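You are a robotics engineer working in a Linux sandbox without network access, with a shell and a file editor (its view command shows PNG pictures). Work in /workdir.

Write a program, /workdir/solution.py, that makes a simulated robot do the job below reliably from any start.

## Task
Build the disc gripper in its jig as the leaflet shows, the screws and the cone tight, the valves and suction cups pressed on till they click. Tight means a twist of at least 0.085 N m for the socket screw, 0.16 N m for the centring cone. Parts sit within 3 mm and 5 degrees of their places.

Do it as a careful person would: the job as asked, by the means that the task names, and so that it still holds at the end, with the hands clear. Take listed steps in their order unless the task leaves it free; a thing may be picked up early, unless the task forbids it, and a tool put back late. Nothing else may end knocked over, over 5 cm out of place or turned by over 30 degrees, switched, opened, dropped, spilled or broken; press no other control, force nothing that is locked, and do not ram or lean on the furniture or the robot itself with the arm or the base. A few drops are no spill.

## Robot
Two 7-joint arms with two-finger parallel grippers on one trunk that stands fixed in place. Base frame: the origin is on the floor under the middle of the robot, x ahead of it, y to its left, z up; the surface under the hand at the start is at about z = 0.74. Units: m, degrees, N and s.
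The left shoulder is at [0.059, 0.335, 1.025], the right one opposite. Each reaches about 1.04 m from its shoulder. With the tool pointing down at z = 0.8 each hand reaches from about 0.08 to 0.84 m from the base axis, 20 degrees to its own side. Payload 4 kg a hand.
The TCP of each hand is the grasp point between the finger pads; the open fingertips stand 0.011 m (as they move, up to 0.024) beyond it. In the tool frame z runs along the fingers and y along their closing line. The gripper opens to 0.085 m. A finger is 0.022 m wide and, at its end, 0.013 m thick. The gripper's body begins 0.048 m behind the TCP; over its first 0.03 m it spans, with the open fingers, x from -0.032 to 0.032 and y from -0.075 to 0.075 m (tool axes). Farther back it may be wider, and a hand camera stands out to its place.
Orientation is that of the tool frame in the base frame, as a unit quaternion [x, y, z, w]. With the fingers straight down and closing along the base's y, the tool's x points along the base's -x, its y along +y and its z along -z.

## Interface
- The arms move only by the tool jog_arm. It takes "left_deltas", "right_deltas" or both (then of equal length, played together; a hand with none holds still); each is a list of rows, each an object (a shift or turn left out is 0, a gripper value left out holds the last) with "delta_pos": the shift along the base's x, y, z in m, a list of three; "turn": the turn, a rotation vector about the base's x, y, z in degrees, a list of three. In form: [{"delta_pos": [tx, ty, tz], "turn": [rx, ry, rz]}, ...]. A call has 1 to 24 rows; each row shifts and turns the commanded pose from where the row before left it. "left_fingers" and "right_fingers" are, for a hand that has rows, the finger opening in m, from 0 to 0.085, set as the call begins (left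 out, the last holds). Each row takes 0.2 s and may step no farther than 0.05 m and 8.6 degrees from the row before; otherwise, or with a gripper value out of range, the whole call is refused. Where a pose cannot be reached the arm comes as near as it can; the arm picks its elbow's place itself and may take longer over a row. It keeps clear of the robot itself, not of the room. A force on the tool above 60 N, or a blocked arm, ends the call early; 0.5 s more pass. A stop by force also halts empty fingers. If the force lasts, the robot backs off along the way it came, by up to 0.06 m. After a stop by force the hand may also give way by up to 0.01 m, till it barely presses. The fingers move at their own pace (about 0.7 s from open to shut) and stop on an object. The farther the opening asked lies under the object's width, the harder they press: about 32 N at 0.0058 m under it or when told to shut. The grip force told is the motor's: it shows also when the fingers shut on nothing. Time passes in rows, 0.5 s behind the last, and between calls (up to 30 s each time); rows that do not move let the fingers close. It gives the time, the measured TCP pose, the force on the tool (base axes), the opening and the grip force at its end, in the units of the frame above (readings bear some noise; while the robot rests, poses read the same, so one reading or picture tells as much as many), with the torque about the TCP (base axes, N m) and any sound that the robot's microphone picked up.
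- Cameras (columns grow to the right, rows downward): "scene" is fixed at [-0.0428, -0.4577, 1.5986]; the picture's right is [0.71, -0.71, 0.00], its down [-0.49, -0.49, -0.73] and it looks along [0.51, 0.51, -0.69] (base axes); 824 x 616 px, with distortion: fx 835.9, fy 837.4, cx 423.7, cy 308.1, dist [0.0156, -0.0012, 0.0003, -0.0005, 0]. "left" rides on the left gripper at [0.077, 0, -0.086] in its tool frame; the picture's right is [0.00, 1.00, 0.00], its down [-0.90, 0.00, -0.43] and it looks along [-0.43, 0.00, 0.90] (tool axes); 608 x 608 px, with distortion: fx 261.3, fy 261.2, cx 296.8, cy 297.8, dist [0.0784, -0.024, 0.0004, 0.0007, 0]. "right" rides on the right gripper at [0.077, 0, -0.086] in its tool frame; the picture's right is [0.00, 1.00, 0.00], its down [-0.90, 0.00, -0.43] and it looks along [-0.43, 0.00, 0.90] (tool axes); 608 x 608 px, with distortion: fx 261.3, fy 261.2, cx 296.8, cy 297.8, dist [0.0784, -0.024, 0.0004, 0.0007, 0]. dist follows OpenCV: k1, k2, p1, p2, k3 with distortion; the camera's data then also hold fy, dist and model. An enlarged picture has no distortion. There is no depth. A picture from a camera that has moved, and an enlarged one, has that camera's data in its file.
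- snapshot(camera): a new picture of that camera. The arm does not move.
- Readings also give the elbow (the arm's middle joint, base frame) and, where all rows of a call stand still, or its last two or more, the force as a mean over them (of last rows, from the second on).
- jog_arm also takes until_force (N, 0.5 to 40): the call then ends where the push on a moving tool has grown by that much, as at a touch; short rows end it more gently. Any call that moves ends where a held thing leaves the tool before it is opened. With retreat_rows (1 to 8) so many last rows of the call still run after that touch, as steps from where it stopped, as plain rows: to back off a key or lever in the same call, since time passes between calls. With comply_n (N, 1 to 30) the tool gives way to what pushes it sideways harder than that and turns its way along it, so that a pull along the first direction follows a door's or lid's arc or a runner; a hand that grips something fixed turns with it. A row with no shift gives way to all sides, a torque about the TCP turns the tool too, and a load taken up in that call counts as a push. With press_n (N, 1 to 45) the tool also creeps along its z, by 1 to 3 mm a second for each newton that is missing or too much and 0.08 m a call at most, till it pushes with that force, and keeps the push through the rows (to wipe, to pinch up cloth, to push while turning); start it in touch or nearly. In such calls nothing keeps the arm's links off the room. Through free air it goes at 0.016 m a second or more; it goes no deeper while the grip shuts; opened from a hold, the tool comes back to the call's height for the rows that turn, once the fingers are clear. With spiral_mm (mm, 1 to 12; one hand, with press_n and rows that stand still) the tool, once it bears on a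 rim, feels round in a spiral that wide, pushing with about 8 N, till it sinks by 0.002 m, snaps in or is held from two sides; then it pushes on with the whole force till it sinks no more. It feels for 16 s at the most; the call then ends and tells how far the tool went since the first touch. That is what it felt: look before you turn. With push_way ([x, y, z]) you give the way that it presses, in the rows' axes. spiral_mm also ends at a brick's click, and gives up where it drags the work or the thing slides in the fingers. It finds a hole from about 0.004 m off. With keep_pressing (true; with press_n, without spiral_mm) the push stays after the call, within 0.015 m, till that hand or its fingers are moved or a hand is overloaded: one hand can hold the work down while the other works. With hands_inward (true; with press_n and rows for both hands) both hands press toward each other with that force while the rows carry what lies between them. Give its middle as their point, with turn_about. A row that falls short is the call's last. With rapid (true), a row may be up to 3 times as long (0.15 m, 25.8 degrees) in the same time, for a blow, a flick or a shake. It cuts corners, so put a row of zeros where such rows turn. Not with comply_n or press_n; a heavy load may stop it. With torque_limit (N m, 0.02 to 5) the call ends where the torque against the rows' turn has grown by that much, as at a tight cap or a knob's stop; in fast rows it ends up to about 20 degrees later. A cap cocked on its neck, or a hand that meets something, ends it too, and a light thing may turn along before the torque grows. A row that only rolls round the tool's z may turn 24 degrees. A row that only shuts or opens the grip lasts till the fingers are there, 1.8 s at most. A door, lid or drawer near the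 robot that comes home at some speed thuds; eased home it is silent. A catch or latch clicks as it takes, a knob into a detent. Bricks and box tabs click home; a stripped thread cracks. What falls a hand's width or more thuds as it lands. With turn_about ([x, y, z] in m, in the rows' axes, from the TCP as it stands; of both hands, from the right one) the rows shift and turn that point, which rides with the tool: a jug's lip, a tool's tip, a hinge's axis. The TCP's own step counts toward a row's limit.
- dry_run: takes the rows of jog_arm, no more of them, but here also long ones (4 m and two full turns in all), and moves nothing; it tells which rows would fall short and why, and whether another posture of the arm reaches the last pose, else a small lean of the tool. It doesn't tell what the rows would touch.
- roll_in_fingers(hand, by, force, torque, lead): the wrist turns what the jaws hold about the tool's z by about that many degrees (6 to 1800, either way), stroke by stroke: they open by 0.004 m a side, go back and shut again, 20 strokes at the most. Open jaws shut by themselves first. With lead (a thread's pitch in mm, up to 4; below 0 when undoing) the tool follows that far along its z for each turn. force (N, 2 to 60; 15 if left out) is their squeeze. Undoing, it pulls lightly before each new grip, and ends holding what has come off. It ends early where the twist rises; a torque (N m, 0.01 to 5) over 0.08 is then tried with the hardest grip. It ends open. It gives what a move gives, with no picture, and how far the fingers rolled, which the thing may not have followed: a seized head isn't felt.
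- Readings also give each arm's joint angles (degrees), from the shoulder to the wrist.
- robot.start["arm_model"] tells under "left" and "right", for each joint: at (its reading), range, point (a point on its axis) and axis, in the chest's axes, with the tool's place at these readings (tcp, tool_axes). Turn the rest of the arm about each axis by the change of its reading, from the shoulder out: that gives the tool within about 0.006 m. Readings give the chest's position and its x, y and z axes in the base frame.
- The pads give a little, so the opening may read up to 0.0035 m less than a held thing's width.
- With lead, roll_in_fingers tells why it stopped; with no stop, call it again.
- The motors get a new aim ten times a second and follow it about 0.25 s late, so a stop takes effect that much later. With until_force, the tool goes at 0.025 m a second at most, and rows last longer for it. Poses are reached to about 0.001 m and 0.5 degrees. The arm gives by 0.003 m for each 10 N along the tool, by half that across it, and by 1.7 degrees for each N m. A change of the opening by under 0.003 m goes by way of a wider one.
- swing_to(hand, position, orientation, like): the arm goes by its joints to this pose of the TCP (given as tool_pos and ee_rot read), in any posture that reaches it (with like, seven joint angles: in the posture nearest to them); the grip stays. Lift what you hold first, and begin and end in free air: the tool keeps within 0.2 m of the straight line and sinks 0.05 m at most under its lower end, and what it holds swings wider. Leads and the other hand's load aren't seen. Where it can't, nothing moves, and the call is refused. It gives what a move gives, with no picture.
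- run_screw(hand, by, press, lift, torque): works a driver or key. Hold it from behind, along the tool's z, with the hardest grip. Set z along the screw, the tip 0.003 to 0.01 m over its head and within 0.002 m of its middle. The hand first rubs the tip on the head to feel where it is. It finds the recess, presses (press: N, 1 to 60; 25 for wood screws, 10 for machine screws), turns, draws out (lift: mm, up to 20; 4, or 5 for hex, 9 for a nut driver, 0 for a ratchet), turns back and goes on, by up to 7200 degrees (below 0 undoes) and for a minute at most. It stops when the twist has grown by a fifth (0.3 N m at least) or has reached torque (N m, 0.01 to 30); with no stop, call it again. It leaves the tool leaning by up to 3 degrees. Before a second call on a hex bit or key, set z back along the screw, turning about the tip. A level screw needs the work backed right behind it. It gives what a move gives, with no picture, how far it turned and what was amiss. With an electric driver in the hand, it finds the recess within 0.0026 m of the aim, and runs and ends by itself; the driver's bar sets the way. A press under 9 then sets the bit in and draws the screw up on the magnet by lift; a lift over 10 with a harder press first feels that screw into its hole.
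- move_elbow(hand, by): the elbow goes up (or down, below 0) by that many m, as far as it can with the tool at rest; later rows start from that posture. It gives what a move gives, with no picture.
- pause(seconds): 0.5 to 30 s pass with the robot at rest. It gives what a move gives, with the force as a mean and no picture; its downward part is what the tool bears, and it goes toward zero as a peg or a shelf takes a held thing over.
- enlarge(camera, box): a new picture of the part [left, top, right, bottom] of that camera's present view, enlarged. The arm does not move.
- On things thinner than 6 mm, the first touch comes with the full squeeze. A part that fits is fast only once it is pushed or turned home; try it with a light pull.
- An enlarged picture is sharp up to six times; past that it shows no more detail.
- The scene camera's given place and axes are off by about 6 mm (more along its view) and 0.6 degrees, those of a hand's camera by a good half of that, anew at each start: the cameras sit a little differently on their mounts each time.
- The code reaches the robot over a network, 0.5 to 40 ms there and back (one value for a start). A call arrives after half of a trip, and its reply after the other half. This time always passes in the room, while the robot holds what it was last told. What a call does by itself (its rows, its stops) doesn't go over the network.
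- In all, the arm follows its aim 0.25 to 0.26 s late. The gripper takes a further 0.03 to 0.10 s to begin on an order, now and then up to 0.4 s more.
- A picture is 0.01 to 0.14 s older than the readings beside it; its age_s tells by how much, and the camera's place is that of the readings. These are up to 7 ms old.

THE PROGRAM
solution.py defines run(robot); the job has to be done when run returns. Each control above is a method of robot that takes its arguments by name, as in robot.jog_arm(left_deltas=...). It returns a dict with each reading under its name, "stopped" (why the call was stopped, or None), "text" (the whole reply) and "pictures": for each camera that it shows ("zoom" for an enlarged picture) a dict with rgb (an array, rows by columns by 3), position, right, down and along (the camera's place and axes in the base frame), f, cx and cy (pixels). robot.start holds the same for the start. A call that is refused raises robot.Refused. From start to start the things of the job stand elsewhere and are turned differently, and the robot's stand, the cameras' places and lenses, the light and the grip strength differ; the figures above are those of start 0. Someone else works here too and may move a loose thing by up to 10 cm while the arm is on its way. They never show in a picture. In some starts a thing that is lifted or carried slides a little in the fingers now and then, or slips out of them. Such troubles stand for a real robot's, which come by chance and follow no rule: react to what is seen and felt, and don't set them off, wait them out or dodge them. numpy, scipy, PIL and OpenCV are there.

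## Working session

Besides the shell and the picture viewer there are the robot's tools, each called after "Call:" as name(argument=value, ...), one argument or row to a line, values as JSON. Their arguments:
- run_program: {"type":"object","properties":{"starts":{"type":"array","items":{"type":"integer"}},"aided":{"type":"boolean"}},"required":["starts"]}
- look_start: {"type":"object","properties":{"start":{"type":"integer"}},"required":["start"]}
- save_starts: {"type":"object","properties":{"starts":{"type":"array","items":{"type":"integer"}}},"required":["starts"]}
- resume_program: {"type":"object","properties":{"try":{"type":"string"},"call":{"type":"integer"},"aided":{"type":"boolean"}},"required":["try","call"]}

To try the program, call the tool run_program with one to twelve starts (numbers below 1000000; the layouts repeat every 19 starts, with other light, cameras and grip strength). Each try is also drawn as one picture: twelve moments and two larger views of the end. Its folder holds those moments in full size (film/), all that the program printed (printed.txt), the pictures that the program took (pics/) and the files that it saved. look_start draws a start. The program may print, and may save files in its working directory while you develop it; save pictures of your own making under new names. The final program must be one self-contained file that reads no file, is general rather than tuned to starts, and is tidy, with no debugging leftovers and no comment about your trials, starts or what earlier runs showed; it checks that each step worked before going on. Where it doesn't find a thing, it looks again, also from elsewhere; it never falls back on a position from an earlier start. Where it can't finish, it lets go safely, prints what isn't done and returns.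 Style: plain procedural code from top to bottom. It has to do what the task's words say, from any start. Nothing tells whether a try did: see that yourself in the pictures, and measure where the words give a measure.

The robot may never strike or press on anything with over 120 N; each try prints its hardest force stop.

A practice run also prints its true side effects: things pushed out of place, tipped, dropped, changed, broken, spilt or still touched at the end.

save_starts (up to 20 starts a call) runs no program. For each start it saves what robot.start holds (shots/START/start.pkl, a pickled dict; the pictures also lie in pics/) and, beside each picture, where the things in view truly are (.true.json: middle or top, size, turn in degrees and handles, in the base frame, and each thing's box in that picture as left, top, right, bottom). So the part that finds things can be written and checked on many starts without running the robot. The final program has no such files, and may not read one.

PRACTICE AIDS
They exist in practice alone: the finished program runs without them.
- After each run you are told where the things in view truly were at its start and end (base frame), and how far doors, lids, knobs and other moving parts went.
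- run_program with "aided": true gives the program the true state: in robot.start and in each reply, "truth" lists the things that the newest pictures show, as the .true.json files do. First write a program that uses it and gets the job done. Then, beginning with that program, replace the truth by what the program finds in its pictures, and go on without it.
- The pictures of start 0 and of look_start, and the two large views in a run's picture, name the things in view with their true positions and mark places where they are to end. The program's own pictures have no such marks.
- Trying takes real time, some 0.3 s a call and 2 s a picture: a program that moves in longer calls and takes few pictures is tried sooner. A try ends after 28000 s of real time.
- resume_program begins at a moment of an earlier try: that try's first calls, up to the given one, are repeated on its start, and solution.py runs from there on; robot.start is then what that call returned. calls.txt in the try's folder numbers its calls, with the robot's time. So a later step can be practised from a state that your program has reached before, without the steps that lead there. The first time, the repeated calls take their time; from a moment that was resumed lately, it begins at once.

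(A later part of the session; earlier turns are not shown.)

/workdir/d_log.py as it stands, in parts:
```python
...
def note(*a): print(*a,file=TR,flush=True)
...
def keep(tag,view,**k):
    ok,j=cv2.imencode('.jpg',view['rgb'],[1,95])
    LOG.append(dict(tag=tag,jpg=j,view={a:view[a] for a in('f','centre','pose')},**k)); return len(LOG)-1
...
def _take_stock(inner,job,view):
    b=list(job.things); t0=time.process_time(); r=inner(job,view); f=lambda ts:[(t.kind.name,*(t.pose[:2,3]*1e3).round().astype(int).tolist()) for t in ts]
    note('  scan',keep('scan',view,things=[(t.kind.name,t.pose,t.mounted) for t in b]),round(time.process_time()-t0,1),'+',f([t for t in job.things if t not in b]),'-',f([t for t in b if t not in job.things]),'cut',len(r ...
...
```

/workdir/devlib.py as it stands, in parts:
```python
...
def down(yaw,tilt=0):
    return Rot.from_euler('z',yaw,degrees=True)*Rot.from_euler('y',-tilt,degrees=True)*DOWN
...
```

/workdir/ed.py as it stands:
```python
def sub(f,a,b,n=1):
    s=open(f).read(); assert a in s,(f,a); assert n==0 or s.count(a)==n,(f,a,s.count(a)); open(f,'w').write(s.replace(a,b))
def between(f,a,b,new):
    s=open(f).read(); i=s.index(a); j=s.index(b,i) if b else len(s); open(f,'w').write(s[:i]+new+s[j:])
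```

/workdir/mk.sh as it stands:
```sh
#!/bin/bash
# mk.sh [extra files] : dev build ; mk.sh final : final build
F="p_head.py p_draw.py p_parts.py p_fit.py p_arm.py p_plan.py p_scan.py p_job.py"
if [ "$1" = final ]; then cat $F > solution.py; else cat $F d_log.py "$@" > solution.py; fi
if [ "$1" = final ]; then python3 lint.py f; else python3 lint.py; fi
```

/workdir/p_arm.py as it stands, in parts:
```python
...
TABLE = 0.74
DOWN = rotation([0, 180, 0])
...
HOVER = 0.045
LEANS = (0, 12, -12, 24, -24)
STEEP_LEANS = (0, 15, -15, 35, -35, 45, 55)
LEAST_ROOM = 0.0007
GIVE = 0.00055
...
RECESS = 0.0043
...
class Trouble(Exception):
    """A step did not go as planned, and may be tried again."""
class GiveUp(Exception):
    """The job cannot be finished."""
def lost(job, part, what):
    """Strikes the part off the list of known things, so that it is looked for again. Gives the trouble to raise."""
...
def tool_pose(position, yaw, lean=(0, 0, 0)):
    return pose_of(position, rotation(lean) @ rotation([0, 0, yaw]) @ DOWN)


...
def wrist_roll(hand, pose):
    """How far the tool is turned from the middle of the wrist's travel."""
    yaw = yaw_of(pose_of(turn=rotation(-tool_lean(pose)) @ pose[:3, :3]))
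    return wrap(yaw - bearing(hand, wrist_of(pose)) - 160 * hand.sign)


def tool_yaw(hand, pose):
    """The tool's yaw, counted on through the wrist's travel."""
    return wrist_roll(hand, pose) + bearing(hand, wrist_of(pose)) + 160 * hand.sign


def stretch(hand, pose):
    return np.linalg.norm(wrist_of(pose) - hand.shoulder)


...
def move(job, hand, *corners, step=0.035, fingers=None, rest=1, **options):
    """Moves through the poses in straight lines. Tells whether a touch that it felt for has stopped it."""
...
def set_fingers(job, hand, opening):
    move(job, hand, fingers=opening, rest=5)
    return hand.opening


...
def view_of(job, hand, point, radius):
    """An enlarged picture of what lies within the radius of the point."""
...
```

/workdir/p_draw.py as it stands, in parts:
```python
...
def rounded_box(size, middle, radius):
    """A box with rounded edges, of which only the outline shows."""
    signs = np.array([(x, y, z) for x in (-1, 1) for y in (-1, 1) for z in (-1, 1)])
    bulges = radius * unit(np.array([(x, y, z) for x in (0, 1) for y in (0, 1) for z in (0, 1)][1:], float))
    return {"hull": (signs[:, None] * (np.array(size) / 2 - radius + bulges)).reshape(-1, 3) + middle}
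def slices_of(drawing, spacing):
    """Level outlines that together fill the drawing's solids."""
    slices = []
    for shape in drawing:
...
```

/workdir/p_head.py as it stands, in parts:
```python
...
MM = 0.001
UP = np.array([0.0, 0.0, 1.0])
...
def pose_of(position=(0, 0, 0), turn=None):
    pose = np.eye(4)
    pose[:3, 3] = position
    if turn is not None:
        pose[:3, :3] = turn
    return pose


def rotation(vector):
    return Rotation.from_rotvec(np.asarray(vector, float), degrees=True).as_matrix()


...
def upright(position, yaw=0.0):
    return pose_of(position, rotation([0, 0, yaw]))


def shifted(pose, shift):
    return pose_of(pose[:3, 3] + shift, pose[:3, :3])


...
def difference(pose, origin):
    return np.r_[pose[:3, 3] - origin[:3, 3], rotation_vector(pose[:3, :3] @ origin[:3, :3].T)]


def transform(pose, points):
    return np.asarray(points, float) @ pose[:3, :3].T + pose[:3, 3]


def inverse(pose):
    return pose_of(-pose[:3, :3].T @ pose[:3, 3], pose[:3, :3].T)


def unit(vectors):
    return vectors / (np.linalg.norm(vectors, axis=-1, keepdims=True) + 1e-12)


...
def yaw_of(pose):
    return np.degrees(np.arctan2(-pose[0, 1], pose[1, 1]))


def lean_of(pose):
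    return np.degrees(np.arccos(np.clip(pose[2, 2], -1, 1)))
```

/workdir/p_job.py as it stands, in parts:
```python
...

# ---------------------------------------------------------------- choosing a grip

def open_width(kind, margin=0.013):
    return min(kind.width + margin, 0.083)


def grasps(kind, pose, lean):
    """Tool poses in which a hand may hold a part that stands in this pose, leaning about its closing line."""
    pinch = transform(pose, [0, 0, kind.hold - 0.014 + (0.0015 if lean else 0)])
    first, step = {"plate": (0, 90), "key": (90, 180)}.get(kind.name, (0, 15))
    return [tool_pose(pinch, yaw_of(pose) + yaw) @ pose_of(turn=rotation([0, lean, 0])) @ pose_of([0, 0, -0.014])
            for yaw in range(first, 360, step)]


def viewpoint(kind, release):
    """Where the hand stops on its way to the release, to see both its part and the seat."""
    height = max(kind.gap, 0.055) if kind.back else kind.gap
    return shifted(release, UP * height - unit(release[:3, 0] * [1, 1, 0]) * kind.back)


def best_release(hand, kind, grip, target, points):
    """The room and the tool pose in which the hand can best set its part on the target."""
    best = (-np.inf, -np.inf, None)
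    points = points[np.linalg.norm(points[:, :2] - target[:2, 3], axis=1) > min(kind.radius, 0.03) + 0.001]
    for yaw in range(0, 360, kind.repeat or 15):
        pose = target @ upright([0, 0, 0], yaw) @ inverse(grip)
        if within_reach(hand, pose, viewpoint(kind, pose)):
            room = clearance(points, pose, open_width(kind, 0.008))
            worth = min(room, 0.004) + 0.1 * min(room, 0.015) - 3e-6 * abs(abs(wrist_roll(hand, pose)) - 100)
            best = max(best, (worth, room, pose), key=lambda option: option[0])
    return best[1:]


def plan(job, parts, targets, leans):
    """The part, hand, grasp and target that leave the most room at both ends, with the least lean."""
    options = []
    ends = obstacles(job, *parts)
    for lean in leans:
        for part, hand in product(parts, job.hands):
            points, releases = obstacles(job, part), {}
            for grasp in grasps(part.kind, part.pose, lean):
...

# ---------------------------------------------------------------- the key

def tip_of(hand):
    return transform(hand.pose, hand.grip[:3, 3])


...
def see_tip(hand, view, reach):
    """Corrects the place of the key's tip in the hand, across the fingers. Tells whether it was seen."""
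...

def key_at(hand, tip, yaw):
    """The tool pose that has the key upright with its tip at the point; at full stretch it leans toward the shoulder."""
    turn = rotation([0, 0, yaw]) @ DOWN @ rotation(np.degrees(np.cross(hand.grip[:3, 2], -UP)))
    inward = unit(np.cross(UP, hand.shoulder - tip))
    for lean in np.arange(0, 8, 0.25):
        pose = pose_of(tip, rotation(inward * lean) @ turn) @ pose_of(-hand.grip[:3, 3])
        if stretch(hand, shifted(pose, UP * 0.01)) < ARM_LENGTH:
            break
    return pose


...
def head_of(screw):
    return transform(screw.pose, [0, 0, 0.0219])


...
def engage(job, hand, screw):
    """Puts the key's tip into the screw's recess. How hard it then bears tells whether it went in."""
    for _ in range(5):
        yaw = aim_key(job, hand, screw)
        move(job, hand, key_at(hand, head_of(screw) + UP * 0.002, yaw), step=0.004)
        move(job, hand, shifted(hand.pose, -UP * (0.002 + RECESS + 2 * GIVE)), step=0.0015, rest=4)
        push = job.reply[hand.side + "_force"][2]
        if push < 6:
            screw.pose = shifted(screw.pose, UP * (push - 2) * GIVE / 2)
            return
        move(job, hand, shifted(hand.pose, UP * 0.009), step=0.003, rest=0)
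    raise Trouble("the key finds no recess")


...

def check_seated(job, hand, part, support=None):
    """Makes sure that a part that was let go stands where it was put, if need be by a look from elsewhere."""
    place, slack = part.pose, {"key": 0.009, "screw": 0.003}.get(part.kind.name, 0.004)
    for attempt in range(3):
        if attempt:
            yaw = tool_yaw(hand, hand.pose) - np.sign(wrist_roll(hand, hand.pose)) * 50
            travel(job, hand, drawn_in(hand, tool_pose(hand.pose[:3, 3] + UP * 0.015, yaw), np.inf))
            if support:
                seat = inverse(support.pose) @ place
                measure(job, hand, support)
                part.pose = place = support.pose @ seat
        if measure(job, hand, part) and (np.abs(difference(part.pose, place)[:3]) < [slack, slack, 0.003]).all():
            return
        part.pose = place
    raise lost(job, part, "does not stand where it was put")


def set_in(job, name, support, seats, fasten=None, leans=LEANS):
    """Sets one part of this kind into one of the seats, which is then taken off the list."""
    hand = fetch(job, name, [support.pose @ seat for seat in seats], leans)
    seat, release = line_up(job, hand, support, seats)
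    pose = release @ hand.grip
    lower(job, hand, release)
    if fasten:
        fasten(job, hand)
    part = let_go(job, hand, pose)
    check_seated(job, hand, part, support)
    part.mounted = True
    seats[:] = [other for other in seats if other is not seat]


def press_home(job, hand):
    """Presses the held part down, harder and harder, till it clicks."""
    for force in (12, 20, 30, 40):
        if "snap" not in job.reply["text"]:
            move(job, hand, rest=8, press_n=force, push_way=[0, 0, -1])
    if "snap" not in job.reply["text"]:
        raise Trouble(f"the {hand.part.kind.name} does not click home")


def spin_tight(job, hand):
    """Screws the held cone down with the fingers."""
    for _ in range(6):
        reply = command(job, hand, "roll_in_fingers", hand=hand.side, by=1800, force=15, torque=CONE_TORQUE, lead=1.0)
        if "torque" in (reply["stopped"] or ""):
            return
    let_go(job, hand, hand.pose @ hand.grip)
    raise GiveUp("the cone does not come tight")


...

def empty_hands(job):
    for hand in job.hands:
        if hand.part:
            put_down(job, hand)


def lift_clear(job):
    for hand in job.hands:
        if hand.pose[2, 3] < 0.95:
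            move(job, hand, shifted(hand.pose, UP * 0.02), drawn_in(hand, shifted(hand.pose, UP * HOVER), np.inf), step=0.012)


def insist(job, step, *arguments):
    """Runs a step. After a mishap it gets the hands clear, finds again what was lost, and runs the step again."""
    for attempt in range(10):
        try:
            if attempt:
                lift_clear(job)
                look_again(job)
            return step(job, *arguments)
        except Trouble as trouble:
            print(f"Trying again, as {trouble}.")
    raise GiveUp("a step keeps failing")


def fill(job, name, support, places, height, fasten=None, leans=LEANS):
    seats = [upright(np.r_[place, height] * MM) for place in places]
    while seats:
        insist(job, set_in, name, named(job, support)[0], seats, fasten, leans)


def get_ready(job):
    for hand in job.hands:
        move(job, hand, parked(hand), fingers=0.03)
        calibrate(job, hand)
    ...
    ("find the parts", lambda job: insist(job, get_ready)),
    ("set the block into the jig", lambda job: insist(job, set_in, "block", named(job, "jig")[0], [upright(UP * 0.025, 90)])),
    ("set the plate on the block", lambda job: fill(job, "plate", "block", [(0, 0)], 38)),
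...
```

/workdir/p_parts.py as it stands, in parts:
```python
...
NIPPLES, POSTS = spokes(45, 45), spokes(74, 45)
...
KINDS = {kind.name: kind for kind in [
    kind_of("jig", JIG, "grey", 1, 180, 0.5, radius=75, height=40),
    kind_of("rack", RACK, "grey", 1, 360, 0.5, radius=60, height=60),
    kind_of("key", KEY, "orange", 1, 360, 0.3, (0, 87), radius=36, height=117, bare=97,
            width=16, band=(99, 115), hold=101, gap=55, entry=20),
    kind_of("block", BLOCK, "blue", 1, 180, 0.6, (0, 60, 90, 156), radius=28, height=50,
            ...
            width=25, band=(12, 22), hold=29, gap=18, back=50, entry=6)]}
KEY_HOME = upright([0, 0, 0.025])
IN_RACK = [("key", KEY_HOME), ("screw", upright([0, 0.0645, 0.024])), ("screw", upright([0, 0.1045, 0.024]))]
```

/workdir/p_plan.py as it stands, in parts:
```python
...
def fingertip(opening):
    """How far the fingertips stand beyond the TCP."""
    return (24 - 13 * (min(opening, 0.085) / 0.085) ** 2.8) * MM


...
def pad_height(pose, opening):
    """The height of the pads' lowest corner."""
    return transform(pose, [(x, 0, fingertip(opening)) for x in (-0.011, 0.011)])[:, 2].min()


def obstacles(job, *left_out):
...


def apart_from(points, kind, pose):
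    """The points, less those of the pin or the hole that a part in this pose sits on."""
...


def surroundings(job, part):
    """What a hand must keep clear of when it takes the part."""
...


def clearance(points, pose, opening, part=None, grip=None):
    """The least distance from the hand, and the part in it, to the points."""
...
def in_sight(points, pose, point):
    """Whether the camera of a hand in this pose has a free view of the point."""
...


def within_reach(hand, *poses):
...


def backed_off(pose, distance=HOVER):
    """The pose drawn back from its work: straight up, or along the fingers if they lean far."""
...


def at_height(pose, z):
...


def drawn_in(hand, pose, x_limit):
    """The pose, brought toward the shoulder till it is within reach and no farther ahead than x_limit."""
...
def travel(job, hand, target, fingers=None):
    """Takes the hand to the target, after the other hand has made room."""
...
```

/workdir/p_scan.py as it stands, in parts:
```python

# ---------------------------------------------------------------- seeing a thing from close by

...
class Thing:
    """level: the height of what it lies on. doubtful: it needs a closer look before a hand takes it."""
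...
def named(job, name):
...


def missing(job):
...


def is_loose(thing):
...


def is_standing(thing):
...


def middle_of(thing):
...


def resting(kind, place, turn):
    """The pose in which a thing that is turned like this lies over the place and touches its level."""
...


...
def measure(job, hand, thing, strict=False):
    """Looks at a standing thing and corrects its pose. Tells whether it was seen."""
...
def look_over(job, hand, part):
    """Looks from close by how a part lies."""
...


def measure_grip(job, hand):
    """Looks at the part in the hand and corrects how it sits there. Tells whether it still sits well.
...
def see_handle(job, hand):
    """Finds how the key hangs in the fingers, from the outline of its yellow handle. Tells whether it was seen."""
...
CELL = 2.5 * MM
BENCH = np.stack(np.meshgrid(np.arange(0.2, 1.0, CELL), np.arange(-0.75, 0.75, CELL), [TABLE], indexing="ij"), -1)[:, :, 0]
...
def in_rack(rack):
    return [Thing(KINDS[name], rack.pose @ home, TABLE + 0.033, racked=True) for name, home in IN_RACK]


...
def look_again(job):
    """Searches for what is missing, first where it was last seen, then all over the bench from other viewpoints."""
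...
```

```bash
cd /workdir && cat d_log.py lib.py lint.py ed.py; cat x_lean.py | head -60; cat rep.py
```

```text
import pickle, time, traceback
np.set_printoptions(precision=2, suppress=True, linewidth=200)
LOG=[]; TR=open('trace.txt','w'); NC=[0]; LAST={}; FITS=[]
def note(*a): print(*a,file=TR,flush=True)
STATE=None
def keep(tag,view,**k):
    ok,j=cv2.imencode('.jpg',view['rgb'],[1,95])
    LOG.append(dict(tag=tag,jpg=j,view={a:view[a] for a in('f','centre','pose')},**k)); return len(LOG)-1
def mm6(d): return np.round(np.array(d)*[1e3,1e3,1e3,1,1,1],1)
def wrapped(f):
    inner=globals()[f.__name__[1:]]; globals()[f.__name__[1:]]=lambda *a,**k:f(inner,*a,**k)
@wrapped
def _command(inner,job,hand,control,doubt=0.01,/,**a):
    try: return inner(job,hand,control,doubt,**a)
    finally:
        r=job.reply; h=hand.side; NC[0]+=1
        ex=[l for l in r['text'].split('\n') if not l.startswith(('left_','right_','chest','t:','left joints','right joints'))]
        ex=[l.replace('the force on the tool changed by as much as was asked; the commanded pose now lies on the row\'s line, as far along as the tool got','TOUCH') for l in ex]
        op={k:(round(v,4) if isinstance(v,float) else v) for k,v in a.items() if 'deltas' not in k and k not in('hand','push_way','press','lift','by','lead')}
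        note(f"#{NC[0]} {r['t']} {h[0]} {control[:4]}",op or '',np.round((tip_of(hand) if hand.part and hand.part.kind.name=='key' else hand.pose[:3,3])*1000,1),f"y{tool_yaw(hand,hand.pose):.0f}",'e',np.round((np.array(r[h+'_tool_pos'])-hand.pose[:3,3])*1e3,1),'F',r[h+'_force'],'T',r[h+'_wrist_torque'],'o',r[h+'_opening'],r[h+'_grasp_force'],ex or '')
@wrapped
def _enlarged(inner,*a): NC[0]+=1; LAST['view']=inner(*a); return LAST['view']
@wrapped
def _see_handle(inner,job,hand):
    r=inner(job,hand); note('  handle',keep('handle',LAST['view'],pose=hand.grip,kind='key'),hand.grip[:3,3]*1e3,'' if r else 'UNSEEN'); return r
@wrapped
def _refine(inner,view,drawing,pose,*a,**k):
    r=inner(view,drawing,pose,*a,**k); FITS.append(r); del FITS[:-20]; LAST.update(view=view,pose=r[0],share=r[1],others=a[1] if len(a)>1 else ()); return r
@wrapped
def _measure(inner,job,hand,thing,*a,**k):
    p=thing.pose; r=inner(job,hand,thing,*a,**k); n=thing.kind.name
    note('  measure',n,keep('m '+n,LAST['view'],pose=LAST['pose'],kind=n,guess=p,hand=hand.pose,opening=hand.opening,things=[(t.kind.name,t.pose) for t in job.things if t is not thing]),mm6(difference(LAST['pose'],p)),(thing.pose[:3,3]*1e3).round(1),round(LAST['share'],2),'' if r else 'UNSEEN'); return r
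@wrapped
def _measure_grip(inner,job,hand,*a,**k):
    p=hand.grip; FITS.clear(); r=inner(job,hand,*a,**k); n=hand.part.kind.name
    if n=='key': return r
    LAST['pose'],LAST['share']=max(FITS,key=lambda f:f[1])
    note('  grip',n,keep('g '+n,LAST['view'],pose=LAST['pose'],kind=n,guess=p,opening=hand.opening),mm6(difference(hand.grip,p)),(LAST['pose'][:3,3]*1e3).round(1),round(LAST['share'],2),'' if r else 'UNSEEN'); return r
@wrapped
def _see_tip(inner,hand,view,reach):
    FITS.clear()
    try: return inner(hand,view,reach)
    finally:
        p,s=max(FITS,key=lambda f:f[1]); note('  tip',keep('tip',view,pose=p,kind='key'),hand.grip[:3,3]*1e3,round(s,2))
@wrapped
def _aim_key(inner,job,hand,screw):
    p=screw.pose
    try: return inner(job,hand,screw)
    finally: note('  head',keep('head',LAST['view'],pose=screw.pose,kind='key'),mm6(difference(screw.pose,p)),(head_of(screw)*1e3).round(1),round(max(f[1] for f in FITS[-9:]),2))
@wrapped
def _take_stock(inner,job,view):
    b=list(job.things); t0=time.process_time(); r=inner(job,view); f=lambda ts:[(t.kind.name,*(t.pose[:2,3]*1e3).round().astype(int).tolist()) for t in ts]
    note('  scan',keep('scan',view,things=[(t.kind.name,t.pose,t.mounted) for t in b]),round(time.process_time()-t0,1),'+',f([t for t in job.things if t not in b]),'-',f([t for t in b if t not in job.things]),'cut',len(r)); return r
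@wrapped
def _far_wall(inner,g):
    r=inner(g); LOG.append(dict(tag='ground',ground=np.packbits(g),wall=r)); return r
@wrapped
def _plan(inner,job,parts,*a):
    t0=time.process_time(); r=inner(job,parts,*a); note('==',parts[0].kind.name,r and (r.hand.side,round(float(r.room)*1e3,1),round(float(r.end_room)*1e3,1),round(180-lean_of(r.grasp))),round(time.process_time()-t0,1)); return r
@wrapped
def _line_up(inner,*a):
    r=inner(*a); LAST['rel']=r[1]; return r
def depth(hand): note('  depth',mm6(difference(hand.pose,LAST['rel'])))
@wrapped
def _lower(inner,job,hand,rel):
    try: inner(job,hand,rel)
    finally: depth(hand)
@wrapped
def _press_home(inner,job,hand):
    try: inner(job,hand)
    finally: depth(hand)
Trouble.__init__=lambda s,m:(Exception.__init__(s,m),note('!! TROUBLE',m))[0]
@wrapped
def _calibrate(inner,job,h): r=inner(job,h); note('  calib',r,round(LAST['share'],2),mm6(difference(h.mount,CAMERA_MOUNT))); return r
_run=run
def run(robot):
    try: _run(robot)
    finally: pickle.dump(LOG,open('log.pkl','wb'))

CK={}
def checkpoint(job,name):
    ix=lambda t:None if t is None else job.things.index(t)
    CK[name]=pickle.dumps(dict(NC=NC[0],wall=job.wall,ground=job.ground,things=[(t.kind.name,t.pose,t.mounted,t.home) for t in job.things],hands=[{**vars(h),'part':ix(h.part)} for h in job.hands])); note('CHECKPOINT',name,NC[0]); pickle.dump(CK,open('ck.pkl','wb'))
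def restore(job):
    import base64,zlib
    d=pickle.loads(zlib.decompress(base64.b64decode(STATE))); NC[0]=d['NC']; job.wall,job.ground=d['wall'],d['ground']; job.things=[Thing(KINDS[a[0]],*a[1:]) for a in d['things']]
    job.hands=[SimpleNamespace(**{**h,'part':None if h['part'] is None else job.things[h['part']]}) for h in d['hands']]
@wrapped
def _tighten(inner,job,*a):
    if 'key' not in CK: checkpoint(job,'key')
    return inner(job,*a)
@wrapped
def _fill(inner,job,name,*a):
    checkpoint(job,name); return inner(job,name,*a)
import pickle,sys,time,glob
from PIL import Image
for f in "p_head.py p_draw.py p_parts.py p_fit.py p_arm.py p_plan.py p_scan.py p_job.py".split(): exec(open(f).read())
exec(open('dv.py').read().split("exec(open(f).read())\n")[1])
def vw(e): return dict(e['view'],rgb=cv2.imdecode(e['jpg'],1))
import ast,sys,builtins,symtable
s=open('solution.py').read(); t=symtable.symtable(s,'s','exec'); top={x.get_name() for x in t.get_symbols() if x.is_assigned() or x.is_imported() or x.is_namespace()}
used=set()
def walk(tb):
    for x in tb.get_symbols():
        if x.is_referenced() and (x.is_global() or tb is t):
            used.add(x.get_name())
            if x.get_name() not in top and not hasattr(builtins,x.get_name()): print('UNDEFINED',x.get_name(),'in',tb.get_name())
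        if tb is not t and x.is_local() and not x.is_referenced() and not x.is_parameter() and x.get_name()!='_' and not any(c.lookup(x.get_name()).is_free() for c in tb.get_children() if x.get_name() in c.get_identifiers()) and len(sys.argv)>1: print('unused local',x.get_name(),tb.get_name())
    for c in tb.get_children(): walk(c)
walk(t)
if len(sys.argv)>1:
    print('unused:',sorted(top-used-{'run'})); print('long:',[i+1 for i,l in enumerate(s.split('\n')) if len(l)>120], 'lines',s.count('\n'))
exec(compile(s.replace("open('trace.txt','w')","open('/dev/null','w')"),'s','exec'),{'__name__':'__main__'}); print('build ok')
def sub(f,a,b,n=1):
    s=open(f).read(); assert a in s,(f,a); assert n==0 or s.count(a)==n,(f,a,s.count(a)); open(f,'w').write(s.replace(a,b))
def between(f,a,b,new):
    s=open(f).read(); i=s.index(a); j=s.index(b,i) if b else len(s); open(f,'w').write(s[:i]+new+s[j:])
def run(robot):
    job = SimpleNamespace(robot=robot, reply=robot.start, things=[], wall=np.zeros((0, 3)), ground=np.zeros(BENCH.shape[:2], bool), last_seen=np.array([0.55, 0, TABLE]), hands=[new_hand(robot.start, side) for side in ("left", "right")])
    pickle.dump(robot.start['arm_model'],open('model.pkl','wb'))
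    for hand in job.hands: move(job, hand, parked(hand), fingers=0.03)
    hand=job.hands[0]; first=True; out=[]
    for pos in [(0.36,0.05),(0.45,0.25),(0.55,0.0),(0.62,-0.1),(0.62,0.3)]:
        for yaw in range(0,330,45):
            base=tool_pose([*pos,0.9],yaw)
            if not within_reach(hand,base): continue
            for lean in (55,-40):
                p=base@pose_of(turn=rotation([0,lean,0]))
                if not within_reach(hand,p): continue
                try:
                    move(job,hand,base)
                    if np.abs(difference(hand.pose,base)[:3]).max()>.005 or np.abs(difference(hand.pose,base)[3:]).max()>2: restore_posture(job,hand); move(job,hand,base); note('RESTORED')
                    q0=job.reply['left_joint angles']; t0=job.reply['t']
                    c=difference(p,hand.pose); d=robot.dry_run(left_deltas=[{"delta_pos": c[:3].tolist(), "turn": c[3:].tolist()}])
                    if first: print(d); first=False
                    move(job,hand,p); m=mm6(difference(read_pose(job.reply,'left'),p))
                    note('L',pos,yaw,lean,'cam z',round(p[2,0],2),'str',round(stretch(hand,p),2),'roll',round(wrist_roll(hand,p)),'miss',np.abs(m[:3]).max(),np.abs(m[3:]).max(),'dt',round(job.reply['t']-t0,1),np.round(q0).astype(int),np.round(job.reply['left_joint angles']).astype(int),d['text'][:150].replace('\n',' '))
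                except Trouble as e: note('L',pos,yaw,lean,e)
# rep.py RUN... : anomalies of whole runs
import sys,re,glob
nums=lambda s:[float(x) for x in re.findall(r'-?\d+\.?\d*(?:e-?\d+)?',s)]
for r in sum([sorted(glob.glob(f'runs/{a}*')) for a in sys.argv[1:]],[]):
    try: T=open(r+'/trace.txt').read().split('\n')
    except: continue
    o=[]; t=0; cur=''; strokes=miss=0; low={}; scans=0
    for i,l in enumerate(T):
        w=l.split()
        if l.startswith('#'):
            t=w[1]; c=w[0]
            if 'spiral' in l: o.append('spiral')
            if 'torque_limit' in l and 'torque_limit' not in T[i-1]: strokes+=1
            if ' swin ' in l: o.append(f'SWING{c}')
            m=re.search(r"heard: ([^']*)",l)
            if m and m.group(1)!='snap': o.append(f'HEARD({m.group(1)}){c}')
            if 'out of reach' in l: o.append(f'OOR{c}')
            m=re.search(r"press_n': (\d+)",l)
            if m and int(m.group(1))>20: o.append('p'+m.group(1))
        elif l.startswith('=='):
            n=nums(l); s=f"|{w[1]}" if w[1]!=cur else '|'; cur=w[1]
            o.append(s+(f"({w[2][2]},room {n[0]},{n[1]},lean {n[2]:.0f})" if len(n)>3 and (min(n[:2])<2 or n[2]) else ' None' if len(n)<3 else ''))
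        elif w[:1] in(['measure'],['grip']):
            n=nums(l); k=w[0][0]+w[1]; low[k]=min(low.get(k,9),n[-1])
            if 'UNSEEN' in l or max(map(abs,n[1:4]))>(3 if w[0]=='measure' else 1.8) or w[0]=='grip' and max(map(abs,n[4:7]))>4: o.append(f"{k}:{n[0]:.0f}{n[1:7] if w[0]=='grip' else n[1:4]}{n[-1]}{' UNSEEN' if 'UNSEEN' in l else ''}".replace(' ','').replace('UNSEEN',' UNSEEN'))
        elif w[:1]==['head']: miss+=1; low['head']=min(low.get('head',9),nums(l)[-1])
        elif w[:1]==['tip']: low['tip']=min(low.get('tip',9),nums(l)[-1]); tipz=nums(l)[3]
        elif w[:1]==['handle'] and ('UNSEEN' in l or abs(nums(l)[3]-101)>4): o.append(l.strip().replace(' ','_'))
        elif w[:1]==['scan']: scans+=1
        elif w[:1]==['calib'] and 'False' in l: o.append(l)
        elif 'TROUBLE' in l: o.append(f'\n  !!{c} {t} {l[11:]}')
    print(r[5:],f't={t} scans {scans} strokes {strokes}/{miss}',' '.join(o)); print('   low:',*[f'{k}={v}' for k,v in low.items() if v<.66])
```

```bash
cd /workdir && cat > e1.py <<'EOF'
from ed import *
sub('p_draw.py','''+ middle}
def slices_of''','''+ middle}


def slices_of''')
s=open('p_draw.py').read().rstrip('\n')+'\n'; open('p_draw.py','w').write(s)
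s=open('p_parts.py').read().lstrip('\n'); open('p_parts.py','w').write('\n\n'+s)
between('p_job.py','# ---------------------------------------------------------------- seeing a thing from close by','# ---------------------------------------------------------------- the key','''# ---------------------------------------------------------------- choosing a grip

def open_width(width, margin=0.013):
    return min(width + margin, 0.083)


def strain(hand, *poses):
    """How far the arm is stretched or folded beyond what it does with ease."""
    return sum(max(0, stretch(hand, pose) - 0.67, 0.42 - stretch(hand, pose)) for pose in poses)


def grasps(kind, pose, lean):
    """Tool poses in which a hand may hold a part for setting it in, leaning about its closing line."""
    pinch = [0, 0, kind.hold - 0.014 + (0.0015 if lean else 0)]
    first, step = {"plate": (0, 90), "key": (90, 180)}.get(kind.name, (0, 15))
    return [pose @ tool_pose(pinch, yaw) @ pose_of(turn=rotation([0, lean, 0])) @ pose_of([0, 0, -0.014])
            for yaw in range(first, 360, step)]


def choices(job, part, poses, width, points):
    """The hands and grasps that reach the part, see it on the way there, and have room among the points.

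    After a mishap their worth varies a little, so that the next attempt differs.
    """
    for grasp in poses:
        hover = backed_off(grasp)
        hands = [hand for hand in job.hands if within_reach(hand, grasp, hover)]
        if not hands or not in_sight(points, hover, middle_of(part)):
            continue
        room = clearance(points, grasp, open_width(width))
        if room > LEAST_ROOM and lean_of(grasp) < 175:
            way = [backed_off(grasp, HOVER / 2)] + [shifted(hover, UP * rise) for rise in (0, 0.03, 0.06)]
            room = min(room, *(clearance(points, pose, open_width(width)) for pose in way))
        for hand in hands if room > LEAST_ROOM else ():
            worth = (min(room, 0.003) + 0.2 * min(room, 0.012) - 0.03 * strain(hand, grasp)
                     + 0.0004 * job.mishaps * job.dice.random())
            yield SimpleNamespace(part=part, hand=hand, grasp=grasp, width=width, room=room, worth=worth)


def viewpoint(kind, release):
    """Where the hand stops on its way to the release, to see both its part and the seat."""
    height = max(kind.gap, 0.055) if kind.back else kind.gap
    return shifted(release, UP * height - unit(release[:3, 0] * [1, 1, 0]) * kind.back)


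def releases(hand, kind, grip, target, points, step):
    """The tool poses in which the hand can set its part on the target, with the room that each leaves; best first."""
    options = []
    points = apart_from(points, kind, target)
    for yaw in range(0, 360, step):
        pose = target @ upright([0, 0, 0], yaw) @ inverse(grip)
        if within_reach(hand, pose, viewpoint(kind, pose)):
            room = clearance(points, pose, open_width(kind.width, 0.008))
            options.append((min(room, 0.004) + 0.1 * min(room, 0.015) - 0.01 * strain(hand, pose)
                            - 3e-6 * abs(abs(wrist_roll(hand, pose)) - 100), room, pose))
    return [option[1:] for option in sorted(options, key=lambda option: -option[0])]


def best_release(hand, kind, grip, target, points):
    return (releases(hand, kind, grip, target, points, kind.repeat or 15) or [(-np.inf, None)])[0]


def plan(job, parts, targets, leans):
    """The choice that leaves the most room for taking a part and for setting it on a target, with the least lean."""
    options = []
    ends = obstacles(job, *parts)
    for lean in leans:
        for part in (part for part in parts if is_standing(part) or part.kind.name == "plate"):
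            kind, known = part.kind, {}
            for choice in choices(job, part, grasps(kind, part.pose, lean), kind.width, surroundings(job, part)):
                hand = choice.hand
                if kind.repeat or hand.side not in known:
                    known[hand.side] = [best_release(hand, kind, inverse(choice.grasp) @ part.pose, target, ends)
                                        for target in targets]
                room, release = max(known[hand.side], key=lambda option: option[0])
                if release is not None:
                    choice.room = min(choice.room, room)
                    choice.worth += (min(room, 0.003) + 0.1 * min(room, 0.012) - 0.03 * strain(hand, release)
                                     - 1e-4 * abs(lean)
                                     - 3e-6 * abs(tool_yaw(hand, release) - tool_yaw(hand, choice.grasp)))
                    options.append(choice)
        if any(option.room > 0.002 for option in options):
            break
    return max(options, key=lambda option: option.worth, default=None)


def ways_to_rest(kind, grip):
    """The poses, over the origin, in which a leaning hand can set down a part that it holds so; most upright first."""
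    leans = np.arange(-40, 58)
    turns = DOWN @ rotation(np.outer(leans, [0, 1, 0])) @ grip[:3, :3]
    tilts = np.degrees(np.arccos(np.clip(turns[:, 2, 2], -1, 1)))
    nearest = [(rest, np.argmin(np.abs(tilts - rest) + 0.1 * np.abs(leans))) for rest in kind.rests]
    ways = [turns[index] if rest else np.eye(3) for rest, index in nearest if abs(tilts[index] - rest) < 4.5]
    return [resting(kind, np.zeros(3), turn) for turn in ways + [DOWN @ grip[:3, :3]]]


def holds_of(part, turn):
    """Tool poses with this turn whose pads lie well on the part's band, and touch no floor here or when setting down.

    Gives for each the pose, the part's width, how deep the band lies in the pads, and the tilt that it can be left in.
    """
    kind = part.kind
    band = transform(part.pose, np.outer(np.linspace(*kind.band, 9), UP))
    across = (transform(part.pose, kind.points) - band[4]) @ turn[:, 1]
    width, tip = np.ptp(across), fingertip(np.ptp(across))
    offsets = np.array(list(product(range(-12, 13), [-(across.min() + across.max()) / 2 / MM], range(25)))) * MM
    x, _, z = np.moveaxis(offsets[:, None] + (band - band[4]) @ turn, -1, 0)
    depths = np.clip(np.minimum(0.011 - np.abs(x), tip - z), 0, 0.003).mean(1)
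    places = band[4] - offsets @ turn.T
    corners = places[:, None] + np.array([(-0.011, 0, tip), (0.011, 0, tip)]) @ turn.T
    rest = ways_to_rest(kind, pose_of(turn=turn.T) @ part.pose)[0]
    heights = np.minimum(corners[..., 2] - part.level, transform(rest @ inverse(part.pose), corners)[..., 2])
    depths[heights.min(1) < 0.0008] = -1
    best = {np.argmax(depths - 0.1 * np.abs(offsets[:, 0] - aside) - 0.02 * np.abs(offsets[:, 2] - tip + 0.01))
            for aside in (0, -0.007, 0.007)}
    return [(pose_of(places[index], turn), width, depths[index] - 0.1 * abs(offsets[index, 0]), lean_of(rest))
            for index in best if depths[index] > 0.001]


def best_hold(job, part):
    """The choice by which a part in any pose can be taken away and left most nearly upright."""
    if part.kind.name == "plate":
        return None
    tilt, points, options = lean_of(part.pose), surroundings(job, part), []
    heading = np.degrees(np.arctan2(part.pose[1, 2], part.pose[0, 2]))
    step = 15 if abs(tilt - 90) > 80 else 90 if abs(tilt - 90) < 5 and part.kind.radius < 0.015 else 180
    for yaw, lean in product(heading + np.arange(0, 360, step), STEEP_LEANS):
        for grasp, width, depth, left in holds_of(part, rotation([0, 0, yaw]) @ DOWN @ rotation([0, lean, 0])):
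            for choice in choices(job, part, [grasp], width, points):
                choice.left = left
                choice.worth += depth - 1e-4 * left - 2e-5 * abs(lean)
                options.append(choice)
    return max(options, key=lambda option: option.worth, default=None)


def finished_work(job):
    """Points on the plate, the cone and the cups as they will stand over the jig."""
    plate = named(job, "jig")[0].pose @ upright(UP * 0.063)
    placed = [("plate", (0, 0, 0)), ("cone", (0, 0, 8))] + [("cup", (*at, 30)) for at in POSTS]
    return np.vstack([transform(plate, KINDS[name].points + np.multiply(at, MM)) for name, at in placed])


def free_spot(job, part):
    """A place on the bench, well clear of other things, that both hands reach."""
    free = job.ground.copy()
    cells = np.round((np.vstack([obstacles(job, part), finished_work(job)]) - BENCH[0, 0])[:, :2] / CELL).astype(int)
    free[tuple(np.clip(cells, 0, np.array(free.shape) - 1).T)] = False
    room = ndimage.distance_transform_edt(free) * CELL
    far = np.max([np.linalg.norm(BENCH[..., :2] - hand.shoulder[:2], axis=-1) for hand in job.hands], 0)
    worth = np.minimum(room, part.kind.radius + 0.07) - 0.3 * np.maximum(far - 0.62, 0) - 0.01 * far
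    return upright(BENCH[np.unravel_index(worth.argmax(), worth.shape)])


# ---------------------------------------------------------------- picking up and setting in

def reach_down(job, hand, part, grasp):
    """Brings the open fingers round the part. Close over a floor, they feel for it to get their height right."""
    gap = pad_height(grasp, hand.opening) - part.level
    move(job, hand, backed_off(grasp), rest=0)
    if move(job, hand, shifted(grasp, UP * max(0.004 - gap, 0)), until_force=6, rest=0):
        raise lost(job, part, "is in the way of the fingers")
    if gap < 0.013 and part.kind.name != "plate":
        if move(job, hand, shifted(grasp, -UP * (gap + 0.004)), step=0.001, until_force=3):
            move(job, hand, shifted(hand.pose, UP * gap), rest=0)
        else:
            move(job, hand, grasp, rest=0)


def pick(job, choice):
    """Lifts the chosen part. A doubtful one is only looked at, as the choice may then be another."""
    hand, part, grasp = choice.hand, choice.part, choice.grasp
    travel(job, hand, backed_off(grasp), open_width(choice.width))
    if part.doubtful:
        look_over(job, hand, part)
        return
    grip = inverse(grasp) @ part.pose
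    if is_standing(part):
        if not measure(job, hand, part):
            raise lost(job, part, "is not where it was")
        grasp = upright(part.pose[:3, 3], yaw_of(part.pose)) @ inverse(grip)
    reach_down(job, hand, part, grasp)
    if abs(set_fingers(job, hand, 0) - choice.width) > 0.004:
        set_fingers(job, hand, open_width(choice.width))
        raise lost(job, part, "is not between the fingers")
    hand.part, hand.grip, hand.width, part.racked = part, grip, choice.width, False
    rise = shifted(hand.pose, UP * (0.004 if part.level == TABLE and lean_of(grasp) < 150 else HOVER))
    move(job, hand, rise, *([backed_off(rise)] if lean_of(grasp) < 150 else []), step=0.012)


def line_up(job, hand, support, seats):
    """Brings the held part over one of the seats (poses in the support's frame), by what the camera shows of both.

    Gives that seat and the tool pose in which the part sits in it.
    """
    kind, points = hand.part.kind, obstacles(job)
    if kind.name == "key":
        see_handle(job, hand)
    options = [(*best_release(hand, kind, hand.grip, support.pose @ seat, points), seat) for seat in seats]
    _, release, seat = max(options, key=lambda option: option[0])
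    if release is None:
        raise Trouble(f"the {kind.name} cannot reach its place in this grip")
    seated = inverse(support.pose) @ release @ hand.grip
    travel(job, hand, viewpoint(kind, release))
    if not (see_key(job, hand) if kind.name == "key" else measure_grip(job, hand)):
        raise Trouble(f"the {kind.name} has shifted in the fingers")
    if not measure(job, hand, support):
        raise Trouble(f"the {support.kind.name} is not seen")
    release = support.pose @ seated @ inverse(hand.grip)
    move(job, hand, at_height(release, hand.pose[2, 3]), shifted(release, UP * kind.gap), step=0.015, rest=0)
    return seat, release


def lower(job, hand, release):
    """Lowers the held part into its seat, feeling round for the opening if it bears on the rim."""
    kind = hand.part.kind
    move(job, hand, shifted(release, -UP * 0.004), step=0.002, until_force=4 if kind.radius < 0.02 else 8)
    if hand.pose[2, 3] - release[2, 3] > kind.entry or kind.name == "screw":
        move(job, hand, rest=3, press_n=8, spiral_mm=4, push_way=[0, 0, -1])
    if hand.pose[2, 3] - release[2, 3] > kind.entry:
        raise Trouble(f"the {kind.name} does not go in")


def let_go(job, hand, pose):
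    """Leaves the held part in the pose and draws the hand back."""
    part, hand.part = hand.part, None
    part.pose = pose
    set_fingers(job, hand, max(hand.opening, open_width(hand.width, 0.008)))
    move(job, hand, backed_off(hand.pose), step=0.015)
    return part


def check_seated(job, hand, part, support):
    """Makes sure that a part that was let go stands where it was put, if need be by a look from elsewhere."""
    place, slack = part.pose, {"key": 0.009, "screw": 0.003}.get(part.kind.name, 0.004)
    for attempt in range(3):
        if attempt:
            yaw = tool_yaw(hand, hand.pose) - np.sign(wrist_roll(hand, hand.pose)) * 50
            travel(job, hand, drawn_in(hand, tool_pose(hand.pose[:3, 3] + UP * 0.015, yaw), np.inf))
            seat = inverse(support.pose) @ place
            measure(job, hand, support)
            part.pose = place = support.pose @ seat
        if measure(job, hand, part) and (np.abs(difference(part.pose, place)[:3]) < [slack, slack, 0.003]).all():
            return
        part.pose = place
    raise lost(job, part, "does not stand where it was put")


def put_key_back(job, hand):
    rack = named(job, "rack")[0]
    _, release = line_up(job, hand, rack, [KEY_HOME])
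    lower(job, hand, release)
    key = let_go(job, hand, release @ hand.grip)
    key.racked, key.level = True, TABLE + RACK_TOP
    check_seated(job, hand, key, rack)


def release_on_bench(job, hand):
    """A tool pose that leaves the held part on a free spot: upright, or else so that the next grip can right it."""
    part, fallback = hand.part, None
    spot, points = free_spot(job, part), obstacles(job)
    for rest in ways_to_rest(part.kind, hand.grip):
        for room, release in releases(hand, part.kind, hand.grip @ inverse(rest), spot, points, 15)[:8]:
            if room > 0.003:
                left = Thing(part.kind, release @ hand.grip)
                sequel = None if is_standing(left) else best_hold(job, left)
                if is_standing(left) or sequel and sequel.left < lean_of(left.pose) - 30:
                    return release
                fallback = release if fallback is None else fallback
    if fallback is None:
        raise Trouble(f"there is no place to put the {part.kind.name} down")
    return fallback


def put_down(job, hand):
    """Leaves the held thing on a free spot of the bench, or the key in its tube."""
    if hand.part.kind.name == "key":
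        return put_key_back(job, hand)
    release = release_on_bench(job, hand)
    travel(job, hand, shifted(release, UP * 0.025))
    move(job, hand, shifted(release, -UP * 0.006), step=0.002, until_force=4)
    part = let_go(job, hand, release @ hand.grip)
    part.level = TABLE
    look_over(job, hand, part)
    part.doubtful = not is_standing(part)


def shift_part(job, part):
    """Makes one move toward having the part stand on a free spot. If it is hemmed in, a neighbour goes first."""
    def distance(thing):
        return np.linalg.norm(thing.pose[:2, 3] - part.pose[:2, 3]) - thing.kind.radius

    near = sorted((thing for thing in job.things if thing is not part and is_loose(thing)), key=distance)
    for thing in [part] + [thing for thing in near if distance(thing) < 0.1]:
        choice = plan(job, [thing], [free_spot(job, thing)], LEANS) or best_hold(job, thing)
        if choice:
            pick(job, choice)
            return empty_hands(job)
    raise GiveUp(f"no hand can get at a {part.kind.name}")


def empty_hands(job):
    for hand in job.hands:
        if hand.part:
            put_down(job, hand)


def stands_badly(job, part):
    """Whether the part has fallen over, lies on the work, or stands where the finished work would shut it in."""
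    if part.level > TABLE or not is_standing(part):
        return True
    kind, work = part.kind, finished_work(job)
    if kind.name in ("block", "plate") or np.linalg.norm(work - part.pose[:3, 3], axis=1).min() > 0.12:
        return False
    poses = [grasp for lean in LEANS for grasp in grasps(kind, part.pose, lean)]
    points = np.vstack([surroundings(job, part), work])
    return not any(choice.room > 0.002 for choice in choices(job, part, poses, kind.width, points))


def tidy_up(job):
    for _ in range(20):
        part = next((thing for thing in job.things if is_loose(thing) and stands_badly(job, thing)), None)
        if part is None:
            return
        shift_part(job, part)
    raise GiveUp("a part cannot be stood up")


def fetch(job, name, targets, leans=LEANS):
    """Gives a hand that holds a part of this kind in a grip that suits one of the targets.

    A part that no hand can take straight there is first put down where both reach it.
    """
    for _ in range(10):
        for hand in job.hands:
            if hand.part:
                return hand
        parts = [thing for thing in named(job, name) if not thing.mounted]
        choice = plan(job, parts, targets, leans)
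        if choice:
            pick(job, choice)
        else:
            shift_part(job, parts[0])
    raise GiveUp(f"no hand can bring the {name} to its place")


''')
sub('p_job.py','''def key_at(hand, tip, yaw):''','''def see_key(job, hand):
    return see_handle(job, hand) | see_tip(hand, view_of(job, hand, tip_of(hand), 0.02), 0.008)


def key_at(hand, tip, yaw):''')
sub('p_job.py','''head_of(screw) + UP * 0.002, yaw), step=0.004)
        move(job, hand, shifted(hand.pose, -UP * (0.002 + RECESS''','''head_of(screw) + UP * 0.003, yaw), step=0.004)
        move(job, hand, shifted(hand.pose, -UP * (0.003 + RECESS''')
sub('p_job.py','''        move(job, hand, shifted(hand.pose, UP * 0.009), step=0.003, rest=0)
''','''        rise = max(0, (push - 2) * GIVE - RECESS)
        screw.pose = shifted(screw.pose, UP * rise)
        move(job, hand, shifted(hand.pose, UP * (0.009 + rise)), step=0.003, rest=0)
''')
between('p_job.py','def check_seated(job, hand, part, support=None)','def spin_tight','''def set_in(job, name, support, seats, fasten=None, leans=LEANS):
    """Sets one part of this kind into one of the seats, which is then taken off the list."""
    job.seats = [Thing(KINDS[name], support.pose @ seat, support.pose[2, 3] + max(seat[2, 3], 0.008)) for seat in seats]
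    hand = fetch(job, name, [thing.pose for thing in job.seats], leans)
    seat, release = line_up(job, hand, support, seats)
    job.clicked = False
    lower(job, hand, release)
    if fasten:
        fasten(job, hand)
    part = let_go(job, hand, release @ hand.grip)
    if fasten is not press_home:
        check_seated(job, hand, part, support)
    part.mounted, job.seats = True, []
    seats[:] = [other for other in seats if other is not seat]


def press_home(job, hand):
    """Presses the held part down, harder and harder, till it clicks."""
    for force in (12, 20, 30, 40):
        if not job.clicked:
            move(job, hand, rest=8, press_n=force, push_way=[0, 0, -1])
    if not job.clicked:
        raise Trouble(f"the {hand.part.kind.name} does not click home")


''')
between('p_job.py','''def empty_hands(job):
    for hand in job.hands:
        if hand.part:
            put_down(job, hand)


def lift_clear''','def fill(','''def lift_clear(job):
    for hand in job.hands:
        if hand.pose[2, 3] < 0.95:
            move(job, hand, backed_off(hand.pose, 0.02), drawn_in(hand, backed_off(hand.pose), np.inf), step=0.012)


def recover(job):
    """Gets the hands clear and, unless the work with the key just goes on, has every loose part found and standing."""
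    lift_clear(job)
    if missing(job) or not any(hand.part in named(job, "key") for hand in job.hands):
        empty_hands(job)
        look_again(job)
        tidy_up(job)


def insist(job, step, *arguments):
    """Runs a step. After a mishap it recovers and runs the step again."""
    for job.mishaps in range(12):
        try:
            if job.mishaps:
                recover(job)
            return step(job, *arguments)
        except Trouble as trouble:
            print(f"Trying again, as {trouble}.")
    raise GiveUp("a step keeps failing")


''')
sub('p_job.py','''    ("set the block into the jig",''','''    ("make room round the jig", lambda job: insist(job, tidy_up)),
    ("set the block into the jig",''')
sub('p_job.py','''things=[], wall=np.zeros((0, 3)),
''','''things=[], seats=[], wall=np.zeros((0, 3)),
                          clicked=False, mishaps=0, dice=np.random.default_rng(0),
''')
sub('p_scan.py','TABLE + 0.033','TABLE + RACK_TOP')
sub('p_parts.py','KEY_HOME =','RACK_TOP = 0.033\nKEY_HOME =')
# dev log
sub('d_log.py',"    if n=='key': return r\n","")
between('d_log.py','def _take_stock','@wrapped\ndef _far_wall','''def _take_stock(inner,job,hand,closely):
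    b=list(job.things); t0=time.process_time(); LAST['first']=None; r=inner(job,hand,closely); f=lambda ts:[(t.kind.name,*(t.pose[:3,3]*1e3).round().astype(int).tolist(),round(lean_of(t.pose))) for t in ts]
    note('  scan',keep('scan',LAST['first'],things=[(t.kind.name,t.pose,t.mounted) for t in b],hand=hand.pose,opening=hand.opening),round(time.process_time()-t0,1),'+',f([t for t in job.things if t not in b]),'-',f([t for t in b if t not in job.things]),'cut',len(r)); return r
@wrapped
def _fit_anyhow(inner,job,view,thing,levels):
    t0=time.process_time(); r=inner(job,view,thing,levels); p=r[0].pose; n=thing.kind.name
    note('  anyhow',n,keep('a '+n,view,pose=p,kind=n,guess=thing.pose,levels=levels,hands=[(h.pose,h.opening) for h in job.hands],things=[(t.kind.name,t.pose,t.mounted) for t in job.things if t is not thing]),(middle_of(r[0])*1e3).round(1),'tilt',round(lean_of(p)),'head',round(np.degrees(np.arctan2(p[1,2],p[0,2]))),'lv',round(r[0].level,3),'area',round(r[1]),round(time.process_time()-t0,1)); return r
@wrapped
def _best_hold(inner,job,part):
    t0=time.process_time(); r=inner(job,part); note('=h',part.kind.name,round(lean_of(part.pose)),r and (r.hand.side,round(float(r.room)*1e3,1),round(float(np.degrees(np.arcsin(r.grasp[2,0])))),'left',round(r.left),'w',round(r.width*1e3,1)),round(time.process_time()-t0,1)); return r
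''')
sub('d_log.py',"LAST['view']=inner(*a); return LAST['view']","LAST['view']=inner(*a); LAST['first']=LAST.get('first') or LAST['view']; return LAST['view']")
sub('d_log.py',"round(float(r.room)*1e3,1),round(float(r.end_room)*1e3,1),","round(float(r.room)*1e3,1),round(float(r.room)*1e3,1),")
sub('d_log.py',"t.pose,t.mounted,t.home)","t.pose,t.level,t.mounted,t.racked,t.doubtful)")
EOF
python3 e1.py && ./mk.sh final && ./mk.sh; grep -h '^==' runs/028*/trace.txt | awk '{print $2,$4,$5,$6}' | tr -d ',)' | sort -k1,1 -k2,2n | awk '{if($1!=p){n=0}; if(n++<4)print; p=$1}'
```

```text
unused local outline slices_of
unused local level slopes_of
unused local across edge_maps
unused local down edge_maps
unused local tint tints_of
unused local height route
unused local kind Thing
unused local pose Thing
unused local level Thing
unused local mounted Thing
unused local racked Thing
unused local doubtful Thing
unused local spins turns_at_rest
unused local pinch grasps
unused local ends plan
unused local tilts ways_to_rest
unused local width holds_of
unused local plate finished_work
unused local points line_up
unused local tip turn_key
unused local axis turn_key
unused local seat set_in
unused: []
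long: [663, 677, 878, 891, 892, 904, 949, 986, 1091, 1543, 1589, 1593, 1763, 1786] lines 1806
build ok
build ok
block 16.2 6.9 0
block 18.5 6.9 0
block 19.2 6.9 0
block 22.6 6.9 0
cone -2.0 9.5 0
cone 0.1  
cone 7.0 40.2 12
cone 13.5 9.0 0
cup 2.1 14.5 24
cup 2.9 13.7 12
cup 13.8 11.6 0
cup 14.6 12.7 0
key 42.3 50.0 0
key 42.3 50.0 0
key 42.3 50.0 0
key 42.3 50.0 0
plate 12.8 28.9 0
plate 13.2 28.9 0
plate 13.2 28.9 0
plate 13.3 28.9 0
screw 1.8 3.6 12
screw 2.8 2.2 0
screw 2.8 2.2 0
screw 2.8 2.2 0
spring -1.3 2.8 24
spring -1.3 2.8 24
spring -1.3 2.8 24
spring -1.3 2.8 24
valve -9.0 26.0 24
valve -9.0 26.0 24
valve -9.0 26.0 24
valve -9.0 26.0 24
```

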